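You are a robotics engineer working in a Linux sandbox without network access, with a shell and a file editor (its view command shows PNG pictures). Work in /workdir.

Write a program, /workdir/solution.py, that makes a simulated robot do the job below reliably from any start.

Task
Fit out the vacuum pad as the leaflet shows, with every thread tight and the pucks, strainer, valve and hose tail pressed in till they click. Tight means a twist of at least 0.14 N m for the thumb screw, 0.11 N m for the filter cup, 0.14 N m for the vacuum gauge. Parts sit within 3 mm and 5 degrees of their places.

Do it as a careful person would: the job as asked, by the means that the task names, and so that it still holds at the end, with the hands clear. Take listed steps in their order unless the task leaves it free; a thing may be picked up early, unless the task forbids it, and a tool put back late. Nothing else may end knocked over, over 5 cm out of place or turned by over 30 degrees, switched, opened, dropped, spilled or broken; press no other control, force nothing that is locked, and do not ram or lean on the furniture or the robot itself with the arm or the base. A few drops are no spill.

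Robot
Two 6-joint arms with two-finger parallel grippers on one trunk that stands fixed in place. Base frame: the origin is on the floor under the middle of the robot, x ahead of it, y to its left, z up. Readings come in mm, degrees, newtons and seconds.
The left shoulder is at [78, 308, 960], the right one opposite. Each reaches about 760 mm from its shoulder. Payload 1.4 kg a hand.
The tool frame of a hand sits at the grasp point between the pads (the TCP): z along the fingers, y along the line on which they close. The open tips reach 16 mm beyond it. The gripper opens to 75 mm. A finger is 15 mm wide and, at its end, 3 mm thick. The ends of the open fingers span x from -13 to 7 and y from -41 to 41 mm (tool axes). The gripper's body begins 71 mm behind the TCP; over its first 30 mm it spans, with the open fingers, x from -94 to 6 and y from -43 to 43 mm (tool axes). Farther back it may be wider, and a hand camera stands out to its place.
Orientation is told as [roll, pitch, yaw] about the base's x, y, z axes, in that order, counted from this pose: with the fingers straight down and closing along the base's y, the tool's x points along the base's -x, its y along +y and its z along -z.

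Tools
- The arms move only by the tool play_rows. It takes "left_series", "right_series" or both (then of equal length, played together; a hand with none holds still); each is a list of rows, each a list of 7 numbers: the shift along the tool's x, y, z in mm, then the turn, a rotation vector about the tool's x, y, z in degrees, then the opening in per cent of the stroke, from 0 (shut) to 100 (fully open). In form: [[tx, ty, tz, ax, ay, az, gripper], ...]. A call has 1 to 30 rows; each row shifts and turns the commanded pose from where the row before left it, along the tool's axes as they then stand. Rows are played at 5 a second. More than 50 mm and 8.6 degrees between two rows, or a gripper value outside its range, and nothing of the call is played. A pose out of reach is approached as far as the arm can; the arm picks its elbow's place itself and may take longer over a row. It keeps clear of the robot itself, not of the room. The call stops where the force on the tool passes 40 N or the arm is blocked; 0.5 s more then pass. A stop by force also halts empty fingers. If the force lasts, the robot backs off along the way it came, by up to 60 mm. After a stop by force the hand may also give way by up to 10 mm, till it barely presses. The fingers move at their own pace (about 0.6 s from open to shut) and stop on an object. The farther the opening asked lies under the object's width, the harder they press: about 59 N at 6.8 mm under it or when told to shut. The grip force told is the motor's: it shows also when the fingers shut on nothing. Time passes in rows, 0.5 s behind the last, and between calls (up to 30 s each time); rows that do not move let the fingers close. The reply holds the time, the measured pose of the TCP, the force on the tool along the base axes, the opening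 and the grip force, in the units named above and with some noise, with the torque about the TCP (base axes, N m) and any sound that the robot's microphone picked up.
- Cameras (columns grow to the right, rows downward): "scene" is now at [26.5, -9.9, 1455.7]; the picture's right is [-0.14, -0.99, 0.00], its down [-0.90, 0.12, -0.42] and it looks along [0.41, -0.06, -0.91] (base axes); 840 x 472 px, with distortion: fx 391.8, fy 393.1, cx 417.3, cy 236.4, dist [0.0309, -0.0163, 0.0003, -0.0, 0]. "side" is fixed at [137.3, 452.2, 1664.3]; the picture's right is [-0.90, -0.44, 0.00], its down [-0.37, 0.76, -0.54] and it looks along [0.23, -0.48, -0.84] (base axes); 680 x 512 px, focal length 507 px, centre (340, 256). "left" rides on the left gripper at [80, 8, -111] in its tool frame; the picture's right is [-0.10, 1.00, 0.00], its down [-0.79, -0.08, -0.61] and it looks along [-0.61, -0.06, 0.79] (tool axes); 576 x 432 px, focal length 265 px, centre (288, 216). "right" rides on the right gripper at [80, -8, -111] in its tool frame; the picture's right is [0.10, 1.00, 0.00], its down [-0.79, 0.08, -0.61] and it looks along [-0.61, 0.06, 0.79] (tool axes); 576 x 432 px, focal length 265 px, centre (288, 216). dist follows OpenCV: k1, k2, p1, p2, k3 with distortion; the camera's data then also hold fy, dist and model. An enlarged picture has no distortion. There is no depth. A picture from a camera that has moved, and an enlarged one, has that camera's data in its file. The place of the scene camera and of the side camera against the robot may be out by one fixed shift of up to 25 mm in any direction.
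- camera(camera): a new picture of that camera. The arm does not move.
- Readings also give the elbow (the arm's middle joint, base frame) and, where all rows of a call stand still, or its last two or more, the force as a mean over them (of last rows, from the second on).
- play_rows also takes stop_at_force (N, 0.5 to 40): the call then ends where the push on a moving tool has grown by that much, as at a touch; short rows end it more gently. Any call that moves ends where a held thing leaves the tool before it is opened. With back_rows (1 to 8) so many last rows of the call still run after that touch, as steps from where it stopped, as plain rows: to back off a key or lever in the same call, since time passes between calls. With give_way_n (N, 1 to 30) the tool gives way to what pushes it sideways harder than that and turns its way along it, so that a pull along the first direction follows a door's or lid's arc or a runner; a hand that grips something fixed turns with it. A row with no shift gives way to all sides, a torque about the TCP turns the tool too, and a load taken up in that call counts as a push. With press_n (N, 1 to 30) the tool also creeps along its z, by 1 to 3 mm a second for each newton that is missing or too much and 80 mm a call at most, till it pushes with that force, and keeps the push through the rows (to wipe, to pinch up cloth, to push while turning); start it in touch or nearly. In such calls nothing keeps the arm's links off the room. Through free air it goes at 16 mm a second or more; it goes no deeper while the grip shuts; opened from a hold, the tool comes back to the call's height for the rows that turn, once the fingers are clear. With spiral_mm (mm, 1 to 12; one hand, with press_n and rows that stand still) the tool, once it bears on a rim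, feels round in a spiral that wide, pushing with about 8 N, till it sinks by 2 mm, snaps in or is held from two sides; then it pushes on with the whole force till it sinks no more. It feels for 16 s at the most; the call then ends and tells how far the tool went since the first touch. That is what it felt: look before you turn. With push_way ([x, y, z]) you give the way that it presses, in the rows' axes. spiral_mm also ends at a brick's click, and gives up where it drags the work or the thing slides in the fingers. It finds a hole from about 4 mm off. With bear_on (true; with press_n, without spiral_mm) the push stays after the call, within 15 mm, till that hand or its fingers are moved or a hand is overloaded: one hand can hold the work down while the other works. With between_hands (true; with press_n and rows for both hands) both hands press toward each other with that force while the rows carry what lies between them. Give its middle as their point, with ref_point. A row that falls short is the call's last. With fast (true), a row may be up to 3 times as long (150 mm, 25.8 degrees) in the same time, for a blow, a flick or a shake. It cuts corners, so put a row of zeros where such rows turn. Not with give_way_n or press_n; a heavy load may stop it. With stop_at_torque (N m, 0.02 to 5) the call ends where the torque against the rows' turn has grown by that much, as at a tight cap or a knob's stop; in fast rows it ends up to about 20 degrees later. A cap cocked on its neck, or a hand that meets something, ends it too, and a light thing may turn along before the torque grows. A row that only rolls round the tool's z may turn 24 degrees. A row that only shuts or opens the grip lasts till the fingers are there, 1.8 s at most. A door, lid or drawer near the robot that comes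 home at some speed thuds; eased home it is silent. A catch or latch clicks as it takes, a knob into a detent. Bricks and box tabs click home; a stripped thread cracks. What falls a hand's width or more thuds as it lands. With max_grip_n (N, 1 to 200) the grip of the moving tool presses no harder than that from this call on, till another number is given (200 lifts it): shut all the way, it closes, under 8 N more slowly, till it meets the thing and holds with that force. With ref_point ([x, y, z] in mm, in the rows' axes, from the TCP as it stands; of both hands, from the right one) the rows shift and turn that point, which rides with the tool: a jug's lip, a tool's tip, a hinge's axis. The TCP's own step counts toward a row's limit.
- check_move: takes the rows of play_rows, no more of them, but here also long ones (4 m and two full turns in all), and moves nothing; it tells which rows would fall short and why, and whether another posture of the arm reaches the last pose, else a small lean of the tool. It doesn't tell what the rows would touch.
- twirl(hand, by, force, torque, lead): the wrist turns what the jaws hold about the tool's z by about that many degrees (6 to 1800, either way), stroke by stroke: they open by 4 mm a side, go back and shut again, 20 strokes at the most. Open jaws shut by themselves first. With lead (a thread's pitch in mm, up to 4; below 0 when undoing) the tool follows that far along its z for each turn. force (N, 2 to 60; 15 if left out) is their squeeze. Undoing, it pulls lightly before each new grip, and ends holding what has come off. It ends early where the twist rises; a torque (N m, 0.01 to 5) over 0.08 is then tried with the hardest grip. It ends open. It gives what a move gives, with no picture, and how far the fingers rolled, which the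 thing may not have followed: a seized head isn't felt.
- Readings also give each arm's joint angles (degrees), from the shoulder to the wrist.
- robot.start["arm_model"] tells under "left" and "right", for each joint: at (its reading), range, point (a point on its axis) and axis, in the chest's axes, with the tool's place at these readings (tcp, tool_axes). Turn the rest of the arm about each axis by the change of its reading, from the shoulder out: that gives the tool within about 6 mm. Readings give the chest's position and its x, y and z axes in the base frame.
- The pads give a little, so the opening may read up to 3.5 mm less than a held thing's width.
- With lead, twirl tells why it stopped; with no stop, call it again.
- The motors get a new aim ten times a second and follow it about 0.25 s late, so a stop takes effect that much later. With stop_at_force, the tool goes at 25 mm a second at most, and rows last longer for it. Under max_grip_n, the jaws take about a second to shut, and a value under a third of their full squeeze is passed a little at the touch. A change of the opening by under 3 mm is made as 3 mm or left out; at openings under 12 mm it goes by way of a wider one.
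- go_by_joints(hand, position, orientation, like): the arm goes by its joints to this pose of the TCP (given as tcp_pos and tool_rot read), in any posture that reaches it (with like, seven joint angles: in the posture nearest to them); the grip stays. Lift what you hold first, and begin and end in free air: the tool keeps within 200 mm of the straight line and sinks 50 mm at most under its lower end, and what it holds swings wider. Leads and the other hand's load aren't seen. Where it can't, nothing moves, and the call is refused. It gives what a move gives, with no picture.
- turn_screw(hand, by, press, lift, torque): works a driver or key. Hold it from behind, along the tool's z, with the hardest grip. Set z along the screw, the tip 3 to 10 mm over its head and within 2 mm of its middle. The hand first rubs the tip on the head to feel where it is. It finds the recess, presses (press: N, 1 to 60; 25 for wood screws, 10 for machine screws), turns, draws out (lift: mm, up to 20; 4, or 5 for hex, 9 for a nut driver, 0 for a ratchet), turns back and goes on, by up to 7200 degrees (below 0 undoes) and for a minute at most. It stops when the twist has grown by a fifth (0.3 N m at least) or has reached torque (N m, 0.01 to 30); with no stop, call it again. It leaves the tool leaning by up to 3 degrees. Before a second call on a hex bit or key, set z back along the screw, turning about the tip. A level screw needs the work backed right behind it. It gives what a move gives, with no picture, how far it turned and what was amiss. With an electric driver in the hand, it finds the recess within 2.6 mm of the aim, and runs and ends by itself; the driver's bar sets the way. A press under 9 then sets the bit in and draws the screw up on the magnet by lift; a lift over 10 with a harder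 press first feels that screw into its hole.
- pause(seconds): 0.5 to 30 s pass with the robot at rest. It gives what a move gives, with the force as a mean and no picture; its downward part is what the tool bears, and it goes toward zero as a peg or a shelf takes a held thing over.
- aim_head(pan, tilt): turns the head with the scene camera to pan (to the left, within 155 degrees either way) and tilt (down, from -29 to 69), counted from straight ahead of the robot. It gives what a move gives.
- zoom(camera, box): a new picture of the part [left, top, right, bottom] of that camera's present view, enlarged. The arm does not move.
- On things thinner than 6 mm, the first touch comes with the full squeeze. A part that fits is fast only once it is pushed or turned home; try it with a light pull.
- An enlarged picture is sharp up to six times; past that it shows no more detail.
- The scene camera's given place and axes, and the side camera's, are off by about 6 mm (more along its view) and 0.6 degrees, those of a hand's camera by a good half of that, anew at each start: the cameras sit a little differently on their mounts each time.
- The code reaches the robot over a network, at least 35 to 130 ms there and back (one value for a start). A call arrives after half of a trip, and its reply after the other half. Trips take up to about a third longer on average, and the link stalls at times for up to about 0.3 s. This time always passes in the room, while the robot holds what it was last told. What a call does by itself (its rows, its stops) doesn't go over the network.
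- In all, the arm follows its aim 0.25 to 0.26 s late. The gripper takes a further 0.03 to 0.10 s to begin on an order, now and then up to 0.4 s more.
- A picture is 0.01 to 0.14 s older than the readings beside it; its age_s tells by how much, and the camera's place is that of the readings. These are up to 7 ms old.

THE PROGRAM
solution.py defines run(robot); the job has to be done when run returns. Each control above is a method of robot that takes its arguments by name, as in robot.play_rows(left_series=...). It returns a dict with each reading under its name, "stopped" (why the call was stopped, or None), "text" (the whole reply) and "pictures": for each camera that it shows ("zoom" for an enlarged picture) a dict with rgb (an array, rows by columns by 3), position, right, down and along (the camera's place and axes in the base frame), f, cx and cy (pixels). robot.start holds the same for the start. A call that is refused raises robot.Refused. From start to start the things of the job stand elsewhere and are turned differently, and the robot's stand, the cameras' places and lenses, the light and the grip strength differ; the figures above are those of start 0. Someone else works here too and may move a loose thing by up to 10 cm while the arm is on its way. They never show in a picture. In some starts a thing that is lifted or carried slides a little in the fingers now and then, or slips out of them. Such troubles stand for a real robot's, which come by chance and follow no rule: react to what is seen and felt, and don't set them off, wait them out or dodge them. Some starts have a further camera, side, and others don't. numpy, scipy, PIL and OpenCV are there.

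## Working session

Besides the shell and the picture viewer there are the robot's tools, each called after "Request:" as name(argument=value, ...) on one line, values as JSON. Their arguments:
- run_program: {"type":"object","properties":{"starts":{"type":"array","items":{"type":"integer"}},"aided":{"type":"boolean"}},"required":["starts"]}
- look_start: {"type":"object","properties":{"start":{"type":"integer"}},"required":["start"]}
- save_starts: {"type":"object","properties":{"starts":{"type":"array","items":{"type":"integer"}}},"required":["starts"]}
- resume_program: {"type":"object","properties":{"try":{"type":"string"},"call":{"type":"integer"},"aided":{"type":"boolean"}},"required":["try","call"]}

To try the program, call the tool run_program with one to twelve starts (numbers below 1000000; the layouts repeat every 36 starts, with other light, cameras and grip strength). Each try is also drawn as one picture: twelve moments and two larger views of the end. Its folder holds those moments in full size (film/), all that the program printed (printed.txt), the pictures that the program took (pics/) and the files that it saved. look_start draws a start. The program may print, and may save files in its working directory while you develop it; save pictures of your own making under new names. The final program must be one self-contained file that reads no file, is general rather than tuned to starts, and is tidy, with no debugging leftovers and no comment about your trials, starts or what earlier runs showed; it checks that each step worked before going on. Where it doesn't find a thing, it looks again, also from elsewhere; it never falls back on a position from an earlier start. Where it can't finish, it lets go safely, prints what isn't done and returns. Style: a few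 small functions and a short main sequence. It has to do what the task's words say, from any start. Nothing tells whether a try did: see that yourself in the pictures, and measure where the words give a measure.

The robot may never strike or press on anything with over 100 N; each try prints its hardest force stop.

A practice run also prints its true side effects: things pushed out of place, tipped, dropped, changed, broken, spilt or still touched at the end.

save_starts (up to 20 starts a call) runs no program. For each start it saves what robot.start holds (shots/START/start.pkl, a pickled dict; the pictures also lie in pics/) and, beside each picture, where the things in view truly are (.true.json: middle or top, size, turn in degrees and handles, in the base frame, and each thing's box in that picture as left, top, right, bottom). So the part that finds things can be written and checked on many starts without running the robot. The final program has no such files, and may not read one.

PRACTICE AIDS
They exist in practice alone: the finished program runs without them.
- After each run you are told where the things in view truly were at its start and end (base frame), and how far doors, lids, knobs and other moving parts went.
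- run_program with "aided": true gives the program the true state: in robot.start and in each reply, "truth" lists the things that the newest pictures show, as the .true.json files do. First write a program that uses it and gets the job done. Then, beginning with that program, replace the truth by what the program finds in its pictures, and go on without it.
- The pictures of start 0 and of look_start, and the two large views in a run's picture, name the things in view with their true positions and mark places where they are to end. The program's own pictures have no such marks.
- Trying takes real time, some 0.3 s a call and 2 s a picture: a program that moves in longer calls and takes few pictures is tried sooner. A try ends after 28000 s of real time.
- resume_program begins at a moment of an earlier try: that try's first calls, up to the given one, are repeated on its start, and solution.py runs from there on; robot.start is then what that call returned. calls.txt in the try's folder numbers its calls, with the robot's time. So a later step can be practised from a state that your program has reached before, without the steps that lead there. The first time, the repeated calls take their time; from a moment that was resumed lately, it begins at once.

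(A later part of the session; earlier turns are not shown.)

View /workdir/start0/pics/000_scene.png

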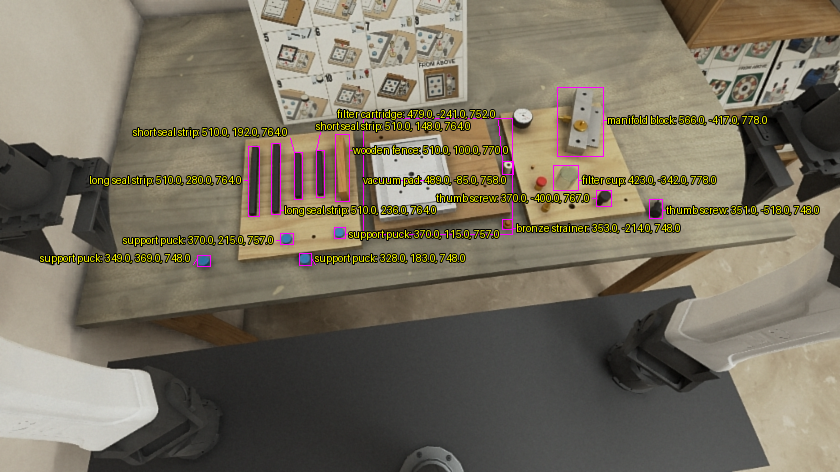

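```bash
cd /workdir; ls runs/003_start0 runs/003_start0/pics runs/001_start0/pics pics; cat mont.py; cat solution.py; cat dev/t2.py
```

```text
pics:
leaf0.png
leaf1.png
leaf2.png
m.png
mos0.png
mos1.png
mos2.png
mos3.png
parts0.png
parts1.png
starts0.png
starts1.png

runs/001_start0/pics:
000_left.json
000_left.png
000_right.json
000_right.png
000_scene.json
000_scene.png
000_side.json
000_side.png
002_scene.json
002_scene.png
003_zoom.json
003_zoom.png

runs/003_start0:
calls.txt
film
film.png
pics
printed.txt
solution.py

runs/003_start0/pics:
000_left.json
000_left.png
000_right.json
000_right.png
000_scene.json
000_scene.png
000_side.json
000_side.png
002_zoom.json
002_zoom.png
003_zoom.json
003_zoom.png
004_zoom.json
004_zoom.png
005_zoom.json
005_zoom.png
006_zoom.json
006_zoom.png
007_zoom.json
007_zoom.png
008_zoom.json
008_zoom.png
009_zoom.json
009_zoom.png
010_zoom.json
010_zoom.png
011_zoom.json
011_zoom.png
012_zoom.json
012_zoom.png
013_zoom.json
013_zoom.png
014_zoom.json
014_zoom.png
015_zoom.json
015_zoom.png
import sys
from PIL import Image, ImageDraw
def mont(files,out,cols=3,w=None,label=True):
    ims=[Image.open(f).convert('RGB') for f in files]
    if w: ims=[i.resize((w,int(i.height*w/i.width)),Image.LANCZOS) for i in ims]
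    W=max(i.width for i in ims);H=max(i.height for i in ims)
    rows=(len(ims)+cols-1)//cols
    m=Image.new('RGB',(W*min(cols,len(ims)),H*rows))
    for k,i in enumerate(ims):
        if label: ImageDraw.Draw(i).text((3,3),files[k].split('/')[-1],fill=(255,0,255))
        m.paste(i,(W*(k%cols),H*(k//cols)))
    m.save(out)
if __name__=='__main__':
    mont(sys.argv[3:],'/workdir/pics/m.png',int(sys.argv[1]),int(sys.argv[2]) or None)
import sys; sys.path.insert(0,'/workdir/dev')
from vis import *
def run(robot):
    R=Log(robot)
    for h in SIGN: R.go_by_joints(hand=h,position=[170,-470*SIGN[h],1020],orientation=[0,0,0])
    pad=np.array([t['centre'] for t in robot.start['truth'] if t['name']=='vacuum pad'][0])
    R.aim_head(pan=0,tilt=57)
    v=View(R.camera(camera='scene')['pictures']['scene'])
    u=v.project(pad+np.array([[x,y,-18] for x in (-260,230) for y in (-560,540)]))
    lo=np.maximum(u.min(0),0);hi=np.minimum(u.max(0),[840,472])
    w,h=210,118
    nx=int(np.ceil((hi[0]-lo[0]-6)/(w-6)));ny=int(np.ceil((hi[1]-lo[1]-6)/(h-6)))
    for y in np.linspace(lo[1],hi[1]-h,ny):
        for x in np.linspace(lo[0],hi[0]-w,nx):
            R.zoom(camera='scene',box=[int(x),int(y),int(x)+w,int(y)+h])
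    R.save()
import sys,pickle; sys.path.insert(0,'/workdir/dev')
from vis import *
from scipy.optimize import least_squares
g0=dict(px=89,py=74.5,ox=81.5,oy=66.5,ix=68.5,iy=53.5,hx=38,hy=27,hr=3.6,cr=6.3,fx=115,fy=50,fr=4.3,sx=40,sy=-145,sr=3.2,bz=-19,b0=-105,b1=135,b2=-183,b3=87)
def model(g):
    L=[rect(-g['px'],g['px'],-g['py'],g['py'],0,4.1),rect(-g['ox'],g['ox'],-g['oy'],g['oy'],0,4.2,-1),rect(-g['ix'],g['ix'],-g['iy'],g['iy'],0,4.2),ring(0,0,0,g['cr'])]
    L+=[ring(a*g['hx'],b*g['hy'],0,g['hr']) for a in (1,-1) for b in (1,-1)]
    L+=[ring(g['fx'],b*g['fy'],g['bz'],g['fr']) for b in (1,-1)]+[ring(b*g['sx'],g['sy'],g['bz'],g['sr']) for b in (1,-1)]
    L+=[rect(g['b0'],g['b1'],g['b2'],g['b3'],g['bz'],9.3)]
    return np.vstack([l[0] for l in L]),np.vstack([l[1] for l in L])
def pert(T,x): return pose(rot(x[3:])@T[:3,:3],T[:3,3]+x[:3])
def fitpad(v,T,g):
    P,N=model(g); img=np.log(v.rgb.mean(2)+20); grey=v.rgb.mean(2)
    b=cv2.GaussianBlur(np.maximum(img,4.5),(0,0),2); gx=cv2.Sobel(b,5,1,0);gy=cv2.Sobel(b,5,0,1)
    best=(-1e9,)
    S=np.mgrid[-48:49:2,-48:49:2].reshape(2,-1).T
    for roll in (-6,-4,-2,0,2,4,6):
        T1=v.C@pose(rot([0,0,roll]))@np.linalg.inv(v.C)@T
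        uv,n=normals(v,move(T1,P),N@T1[:3,:3].T); U=uv[:,None]+S
        sc=(np.clip(-(v.at(U,gx)*n[:,:1]+v.at(U,gy)*n[:,1:]),-.15,.15)*v.inside(U)).sum(0)
        if sc.max()>best[0]: s=S[sc.argmax()]; best=(sc.max(),v.C@pose(rot(np.degrees([-s[1]/v.f,s[0]/v.f,0]))@rot([0,0,roll]))@np.linalg.inv(v.C)@T)
    T=best[1]
    for reach in (8,6,4,3,2,2):
        W=move(T,P); uv,n=normals(v,W,N@T[:3,:3].T); d,st=search(v,img,uv,n,reach)
        ok=v.inside(uv)&(st>.015)&(v.at(uv+n*d[:,None]-2*n,grey)>70)
        tgt=uv+n*d[:,None]
        s=least_squares(lambda x:((v.project(move(pert(T,x),P[ok]))-tgt[ok])*n[ok]).sum(1),np.zeros(6),loss='cauchy',f_scale=reach/6,max_nfev=6)
        T=pert(T,s.x)
    return T,ok,tgt,n,np.median(np.abs(s.fun)),(np.abs(s.fun)<.5).sum()
if __name__=='__main__':
  out=[]
  for s0,py in ((8,-90),(4,-90),(5,10)):
    st,log=pickle.load(open(f'runs/005_start{s0}/log.pkl','rb'))
    Tp=pose(None,(415,py+48,777))
    for (n0,k,r),(n2,k2,r2) in zip(log,log[1:]):
        if n2!='camera': continue
        h=k2['camera']; v=View(r2['pictures'][h]); T,ok,tgt,n,med,cnt=fitpad(v,Tp,g0)
        p=dict(r2['pictures'][h]);p.pop('rgb')
        out.append(dict(s=s0,h=h,r={k:x for k,x in r.items() if k.startswith(h)},C=v.C,f=v.f,c=v.c,T=T,Tp=Tp,ok=ok,tgt=tgt,n=n,med=med,cnt=cnt))
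    print(s0,[(o['cnt'].item(),round(o['med'].item(),2)) for o in out if o['s']==s0][::6])
  pickle.dump(out,open('dev/cal.pkl','wb'))
```

View /workdir/pics/leaf0.png

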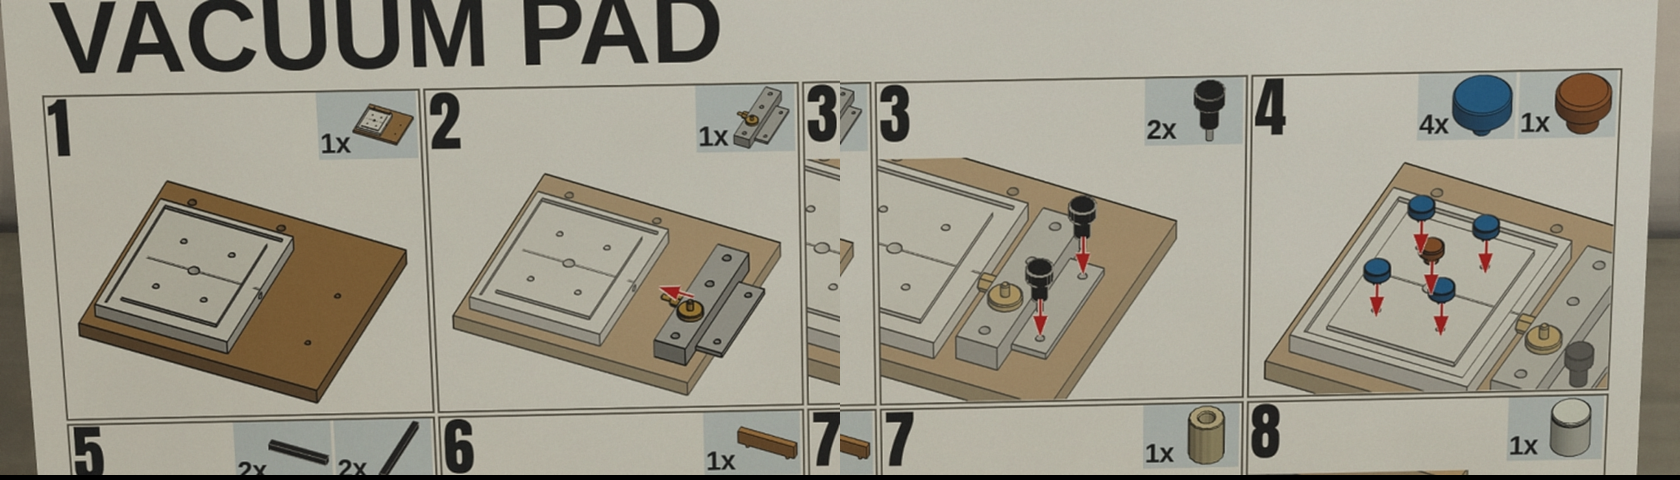

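View /workdir/pics/parts0.png

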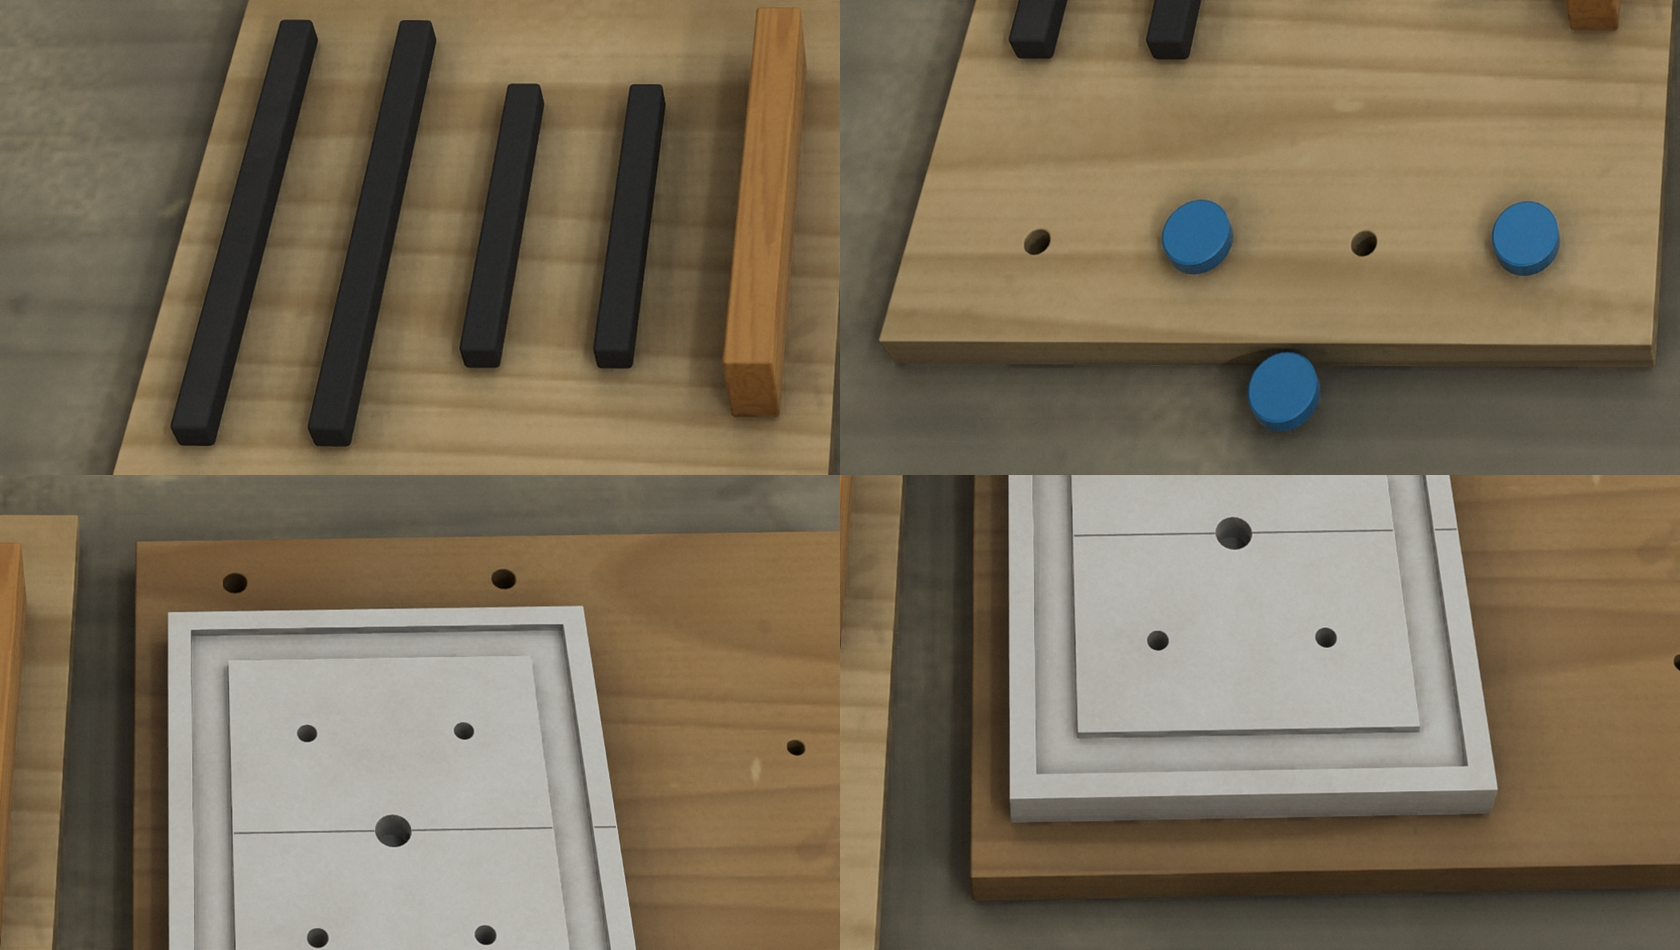

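View /workdir/pics/parts1.png

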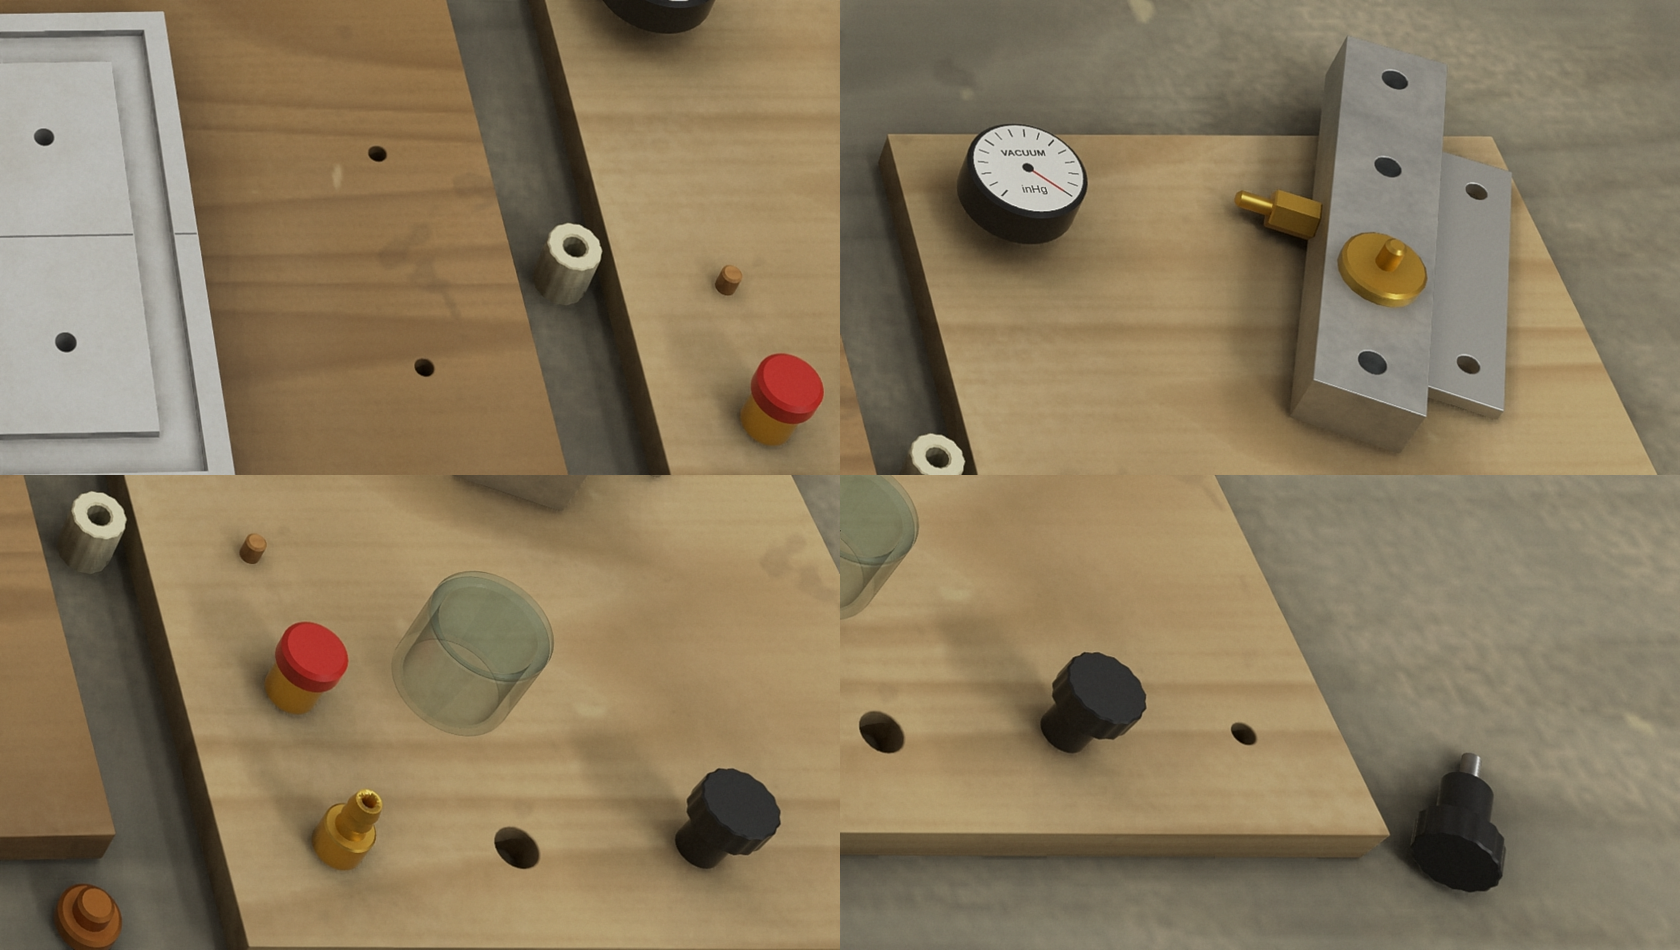

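View /workdir/pics/leaf2.png

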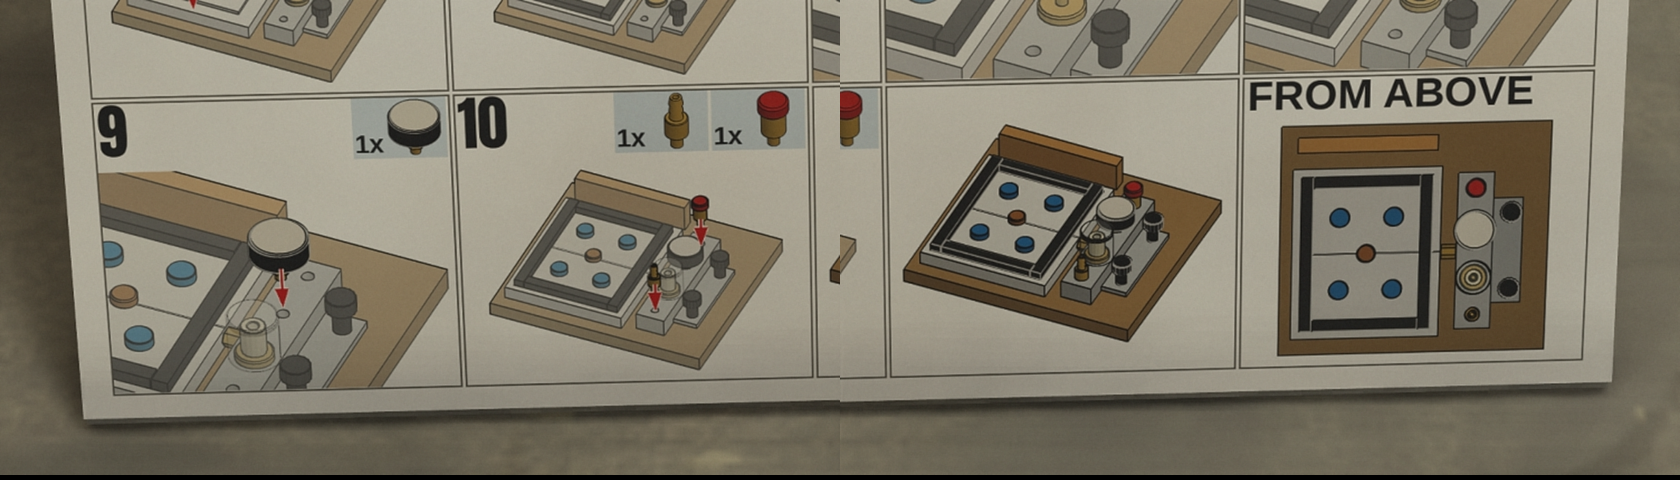

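View /workdir/pics/mos0.png

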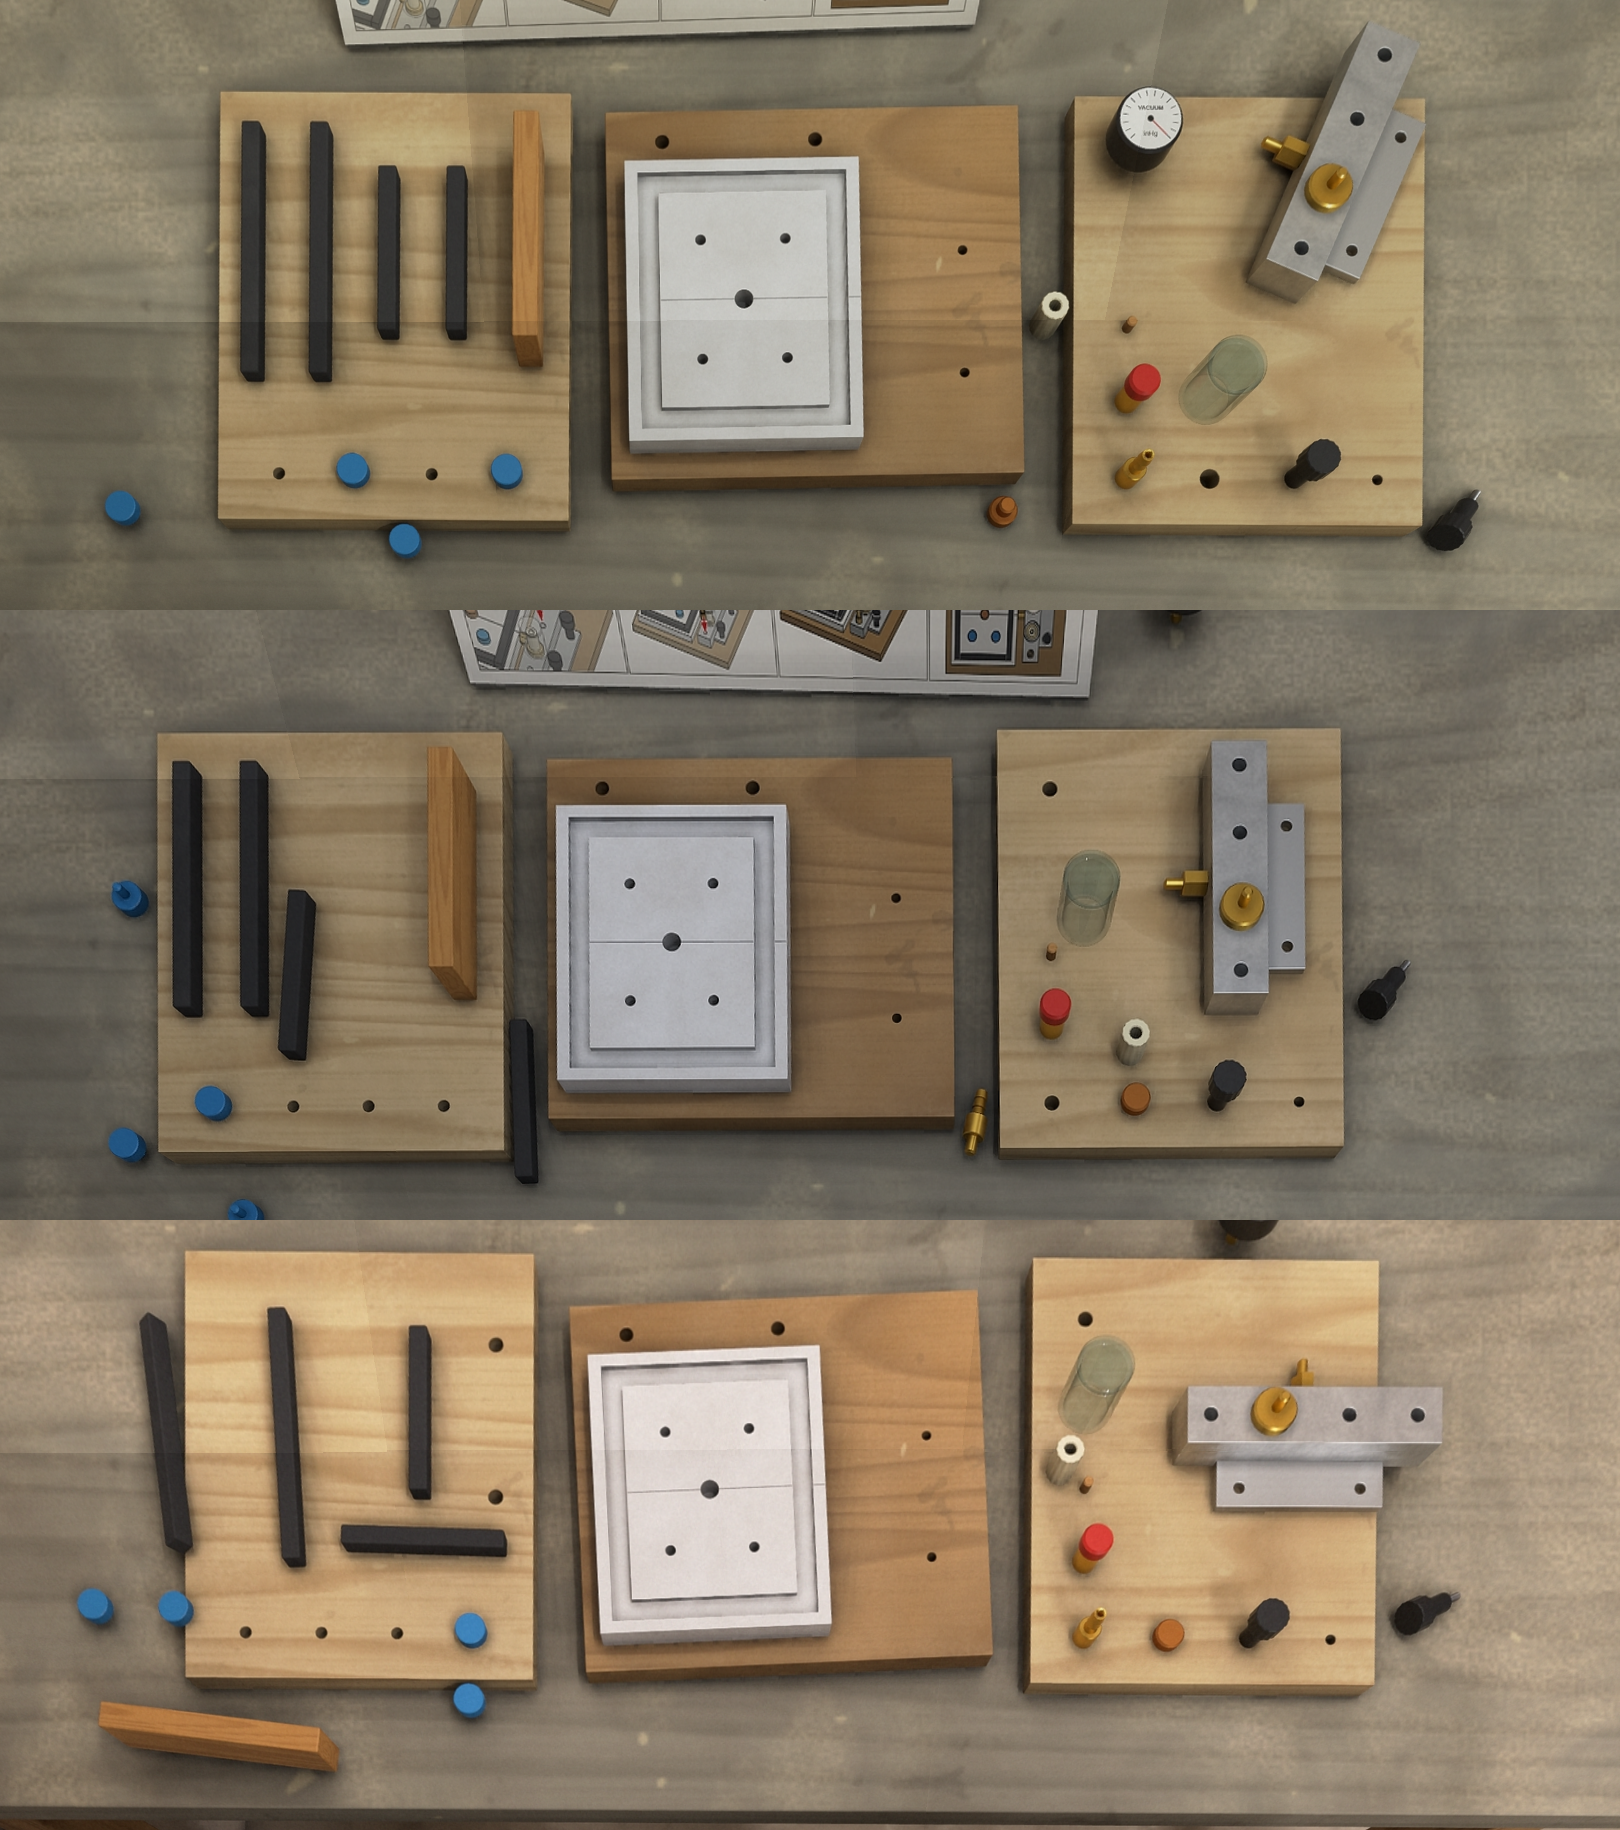

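```bash
cd /workdir; wc -l dev/t*.py; cat dev/t7.py; cat dev/t6.py | head -50; python3 - <<'E'
import pickle
st,log=pickle.load(open('runs/005_start8/log.pkl','rb'))
print({k:v for k,v in st.items() if k not in('pictures','text','arm_model','truth')})
print({k:v for k,v in st['pictures']['scene'].items() if k!='rgb'})
for n,k,r in log[:4]: print(n,k,r['text'][:900] if n!='camera' else '')
E
cat runs/007_start8/solution.py
```

```text
   27 dev/t1.py
   13 dev/t10.py
   41 dev/t2.py
   30 dev/t3.py
   36 dev/t4.py
   21 dev/t5.py
    8 dev/t6.py
   29 dev/t7.py
   11 dev/t8.py
   20 dev/t9.py
  236 total
from t4 import *
J6=[0,1,3,4,5,6]
def jac(h,q):
    T=fk(h,q); return np.stack([diff(T,fk(h,q+1e-3*np.eye(7)[j]))/1e-3 for j in J6],1)
def links(h,q):
    T=fk(h,q); return np.stack([diff(T,fk(h,q,{**G,k:G[k]+1e-3}))/1e-3 for k in ('sh','up','fa','w')],1)
def base(h,q):
    T=fk(h,q); B=pose(None,(430,0,777)); return np.stack([diff(T,B@pose(rot(e[3:]*1e-3),e[:3]*1e-3)@inv(B)@T)/1e-3 for e in np.eye(6)],1)
def feats(h,o,kinds):
    q=o['q'];t=o['tq'];J=o['J'];F=[J,np.eye(6)];a=np.radians(q[J6])
    if 'g' in kinds: F.append(np.c_[J[:,1]*t[0],J[:,1]*t[1],J[:,1]*t[3],J[:,2]*t[1],J[:,2]*t[3],J[:,3]*t[3],J[:,3]*t[4],J[:,4]*t[5],J[:,4]*t[6],J[:,5]*t[7]])
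    if 'l' in kinds: F.append(J*a)
    for k in '12345':
        if k in kinds: F+=[J*np.sin(int(k)*a),J*np.cos(int(k)*a)]
    if 'L' in kinds: F.append(o['L'])
    if 'b' in kinds: F.append(o['B'])
    return np.hstack(F)
W=np.array([1,1,1,4,4,4.])
if __name__=='__main__':
 for s0 in (8,4,5):
  for h in SIGN:
    D=data(s0,h)
    for o in D: o['J']=jac(h,o['q']); o['L']=links(h,o['q']); o['B']=base(h,o['q']); o['e']=diff(o['C']@inv(mount(h)),o['Ct']@inv(mount(h)))
    print(s0,h)
    for kinds in ('','b','gb','glb','g1b','g2b','g3b','g12b','g12Lb','g1234Lb'):
        A=np.vstack([feats(h,o,kinds)*W[:,None] for o in D]); y=np.concatenate([o['e']*W for o in D]); w=np.ones(len(y))
        for it in range(5):
            x=np.linalg.solve(A.T@(A*w[:,None])+.01*np.eye(A.shape[1]),A.T@(w*y)); r=y-A@x; w=1/(1+(r/1.)**2)
        print('   %-8s'%kinds,A.shape[1],np.median(np.abs(r.reshape(-1,6)/W),0)*1.48)
from t4 import *
for s0 in (8,5):
  for h in SIGN:
    D=data(s0,h)
    D=[o for o in D]
    dq=np.array([ik(h,o['Ct']@inv(mount(h)))[0]-o['q'] if ik(h,o['Ct']@inv(mount(h))) else np.full(7,np.nan) for o in D])[:,[0,1,3,4,5,6]]
    print(s0,h)
    for o,d in list(zip(D,dq))[5:31 if s0==8 else 20]: print(o['q'][[0,1,3,4,5,6]].round(1),d)
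{'stopped': None, 'time': 0.0, 'left_tcp_pos': [312.7, 115.9, 967.1], 'left_tool_rot': [-0.5, -0.3, -0.3], 'left_ft_force': [0.8, 0.0, -1.4], 'left_ft_torque': [0.0, -0.03, -0.03], 'left_grip_width': 75.0, 'left_grasp_force': 0.2, 'left_joint angles': [31.7, 16.5, 0.0, 88.5, 74.5, 89.7, 31.4], 'left_elbow': [141.2, 250.0, 1213.0], 'right_tcp_pos': [300.7, -142.8, 1007.8], 'right_tool_rot': [0.4, 0.0, 0.1], 'right_ft_force': [-0.1, -0.6, 0.0], 'right_ft_torque': [-0.01, 0.0, 0.01], 'right_grip_width': 75.0, 'right_grasp_force': 0.1, 'right_joint angles': [28.7, 11.7, 0.0, 85.3, 82.8, 89.6, 28.6], 'right_elbow': [125.1, -265.0, 1217.8], 'chest position': [0.0, 0.0, 960.0], 'chest axes': [[1.0, -0.0004, 0.0], [0.0004, 1.0, 0.0], [0.0, 0.0, 1.0]], 'head pan, tilt': [-4.6, 58.8]}
{'position': array([  37.8,   -6.8, 1464.6]), 'right': array([-0.0808, -0.9967,  0.    ]), 'down': array([-0.8523,  0.0691, -0.5184]), 'along': array([ 0.5167, -0.0419, -0.8551]), 'f': 354.7, 'cx': 417.3, 'cy': 236.4, 'fy': 355.9, 'dist': array([ 0.0309, -0.0163,  0.0003, -0.    ,  0.    ]), 'model': 'radial', 'age_s': 0.126}
go_by_joints {'hand': 'left', 'position': [200, 470, 1000], 'orientation': [0, 0, 0]} time: 1.7
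left_tcp_pos: [203.4, 473.6, 999.6]
left_tool_rot: [0.6, -0.3, 0.2]
left_ft_force: [1.0, 0.8, 1.1]
left_ft_torque: [0.02, 0.0, 0.05]
left_grip_width: 75.0
left_grasp_force: 0.1
left_joint angles: [-42.6, -4.1, 0.0, 104.1, 79.4, 90.3, -42.4]
left_elbow: [61.0, 300.9, 1223.3]
right_tcp_pos: [300.8, -142.7, 1007.8]
right_tool_rot: [0.4, 0.0, 0.2]
right_ft_force: [-0.3, 0.0, 0.3]
right_ft_torque: [0.03, 0.02, 0.02]
right_grip_width: 75.0
right_grasp_force: 0.1
right_joint angles: [28.7, 11.7, 0.0, 85.3, 82.8, 89.6, 28.6]
right_elbow: [124.9, -263.9, 1218.0]
chest position: [0.0, 0.0, 960.0]
chest axes: [[1.0, 0.0001, 0.0], [-0.0001, 1.0, 0.0], [0.0, 0.0, 1.0]]
head pan, tilt: [-4.6, 58.8]
go_by_joints {'hand': 'right', 'position': [200, -470, 1000], 'orientation': [0, 0, 0]} time: 3.2
left_tcp_pos: [203.1, 473.2, 999.6]
left_tool_rot: [0.5, -0.2, 0.2]
left_ft_force: [0.8, 0.7, 0.5]
left_ft_torque: [0.03, 0.03, 0.03]
left_grip_width: 75.0
left_grasp_force: 0.1
left_joint angles: [-42.7, -4.1, 0.0, 104.1, 79.5, 90.2, -42.4]
left_elbow: [61.0, 300.9, 1223.3]
right_tcp_pos: [202.7, -473.4, 1000.3]
right_tool_rot: [-0.7, 0.0, -0.1]
right_ft_force: [1.3, -1.6, 0.7]
right_ft_torque: [0.03, 0.01, 0.02]
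right_grip_width: 75.0
right_grasp_force: 0.1
right_joint angles: [-42.5, -4.0, 0.0, 103.9, 79.7, 90.5, -42.4]
right_elbow: [60.9, -301.0, 1223.0]
chest position: [0.0, 0.0, 960.0]
chest axes: [[1.0, -0.0001, 0.0], [0.0001, 1.0, 0.0], [0.0, 0.0, 1.0]]
head pan, tilt: [-4.6, 58.8]
go_by_joints {'hand': 'left', 'position': [389.251294787739, -35.869965718100005, 862.4326041843215], 'orientation': [14.426165070603744, -1.7892693042174226, -58.11768686174435], 'like': [51.161986428600635, 58.63466886080625, 0.0, 44.88610773997132, 72.92134012929144, 104.10127412515023, -7.169414538496056]} time: 5.1
left_tcp_pos: [389.3, -39.3, 867.1]
left_tool_rot: [14.2, -2.8, -58.5]
left_ft_force: [-0.5, 2.2, -0.4]
left_ft_torque: [-0.02, 0.04, -0.05]
left_grip_width: 75.0
left_grasp_force: 0.1
left_joint angles: [51.3, 57.7, 0.0, 45.5, 72.3, 103.7, -7.4]
left_elbow: [212.1, 110.1, 1100.9]
right_tcp_pos: [202.3, -473.6, 1000.2]
right_tool_rot: [-0.7, 0.1, -0.2]
right_ft_force: [1.4, -0.9, -0.5]
right_ft_torque: [-0.05, -0.02, 0.0]
right_grip_width: 75.0
right_grasp_force: 0.1
right_joint angles: [-42.6, -4.0, 0.0, 103.9, 79.7, 90.5, -42.4]
right_elbow: [60.9, -301.0, 1223.0]
chest position: [0.0, -0.1, 960.0]
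chest axes: [[1.0, -0.0001, 0.0], [0.0001, 1.0, 0.0], [0.0, 0.0, 1.0]]
head pan, tilt: [-4.6, 58.8]
pause {'seconds': 0.5} time: 6.2
left_tcp_pos: [388.8, -37.8, 867.1]
left_tool_rot: [14.1, -2.5, -58.5]
left_ft_force: [-2.3, 2.7, -0.5]
left_mean force: [-2.5, 3.08, -0.29]
left_ft_torque: [-0.03, -0.01, 0.0]
left_grip_width: 75.0
left_grasp_force: 0.1
left_joint angles: [51.2, 57.7, 0.0, 45.4, 72.6, 103.7, -7.4]
left_elbow: [212.1, 110.1, 1100.9]
right_tcp_pos: [202.3, -473.5, 1000.2]
right_tool_rot: [-0.7, 0.1, -0.2]
right_ft_force: [1.9, -0.6, 0.3]
right_mean force: [0.96, -0.77, 0.65]
right_ft_torque: [-0.02, 0.01, -0.05]
right_grip_width: 75.0
right_grasp_force: 0.0
right_joint angles: [-42.6, -4.0, 0.0, 103.9, 79.7, 90.5, -42.4]
right_elbow: [60.9, -301.0, 1223.0]
chest position: [0.0, 0.0, 960.0]
chest axes: [[1.0, 0.0, 0.0], [0.0, 1.0, 0.0], [0.0, 0.0, 1.0]]
head pan, tilt: [-4.6, 58.8]
import sys; sys.path.insert(0,'/workdir/dev')
from vis import *
def run(robot):
    R=Log(robot); rng=np.random.default_rng(1)
    def park(h): R.go_by_joints(hand=h,position=[200,-470*SIGN[h],1000],orientation=[0,0,0])
    for h in SIGN: park(h)
    R.aim_head(pan=0,tilt=45)
    def z(P,half):
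        v=View(R.camera(camera='scene')['pictures']['scene']); u=v.project(np.array(P,float)); w=half*v.f/np.linalg.norm(P-v.C[:3,3]); 
        R.zoom(camera="scene",box=np.clip([u[0]-w*1.78,u[1]-w,u[0]+w*1.78,u[1]+w],0,[840,472,840,472]).astype(int).tolist())
    z([430,-90,770],120)
    cam=np.array([57,0,1487.]); h='right'
    for name,ax,zz in (('x',0,None),('y',1,None),('-x',0,None)):
        best=None
        for k in range(4000):
            P=rng.uniform([380,-120,950],[560,100,1120]); d=unit(P-cam)*(1 if name=='-x' else -1 if name=='x' else rng.choice([-1,1]))
            zz=unit(np.cross(d,rng.normal(size=3)))
            M=np.c_[d,np.cross(zz,d),zz] if ax==0 else np.c_[np.cross(d,zz),d,zz]
            T=pose(M,P+M@[10,0,30]); k=ik(h,T)
            if k and (best is None or k[1]>best[0]): best=(k[1],T,k[0],P)
        m,T,q,P=best; print(name,m,q,P)
        if m<0: continue
        R.go_by_joints(hand=h,position=T[:3,3].tolist(),orientation=to_rpy(T[:3,:3]).tolist(),like=q.tolist())
        for g in (100,0):
            R.play_rows(right_series=[[0]*6+[g]]*5); z(move(T,np.array([-10,0,-70])),140); z(move(T,np.array([-10,0,-10])),50)
    park(h); R.save()
```

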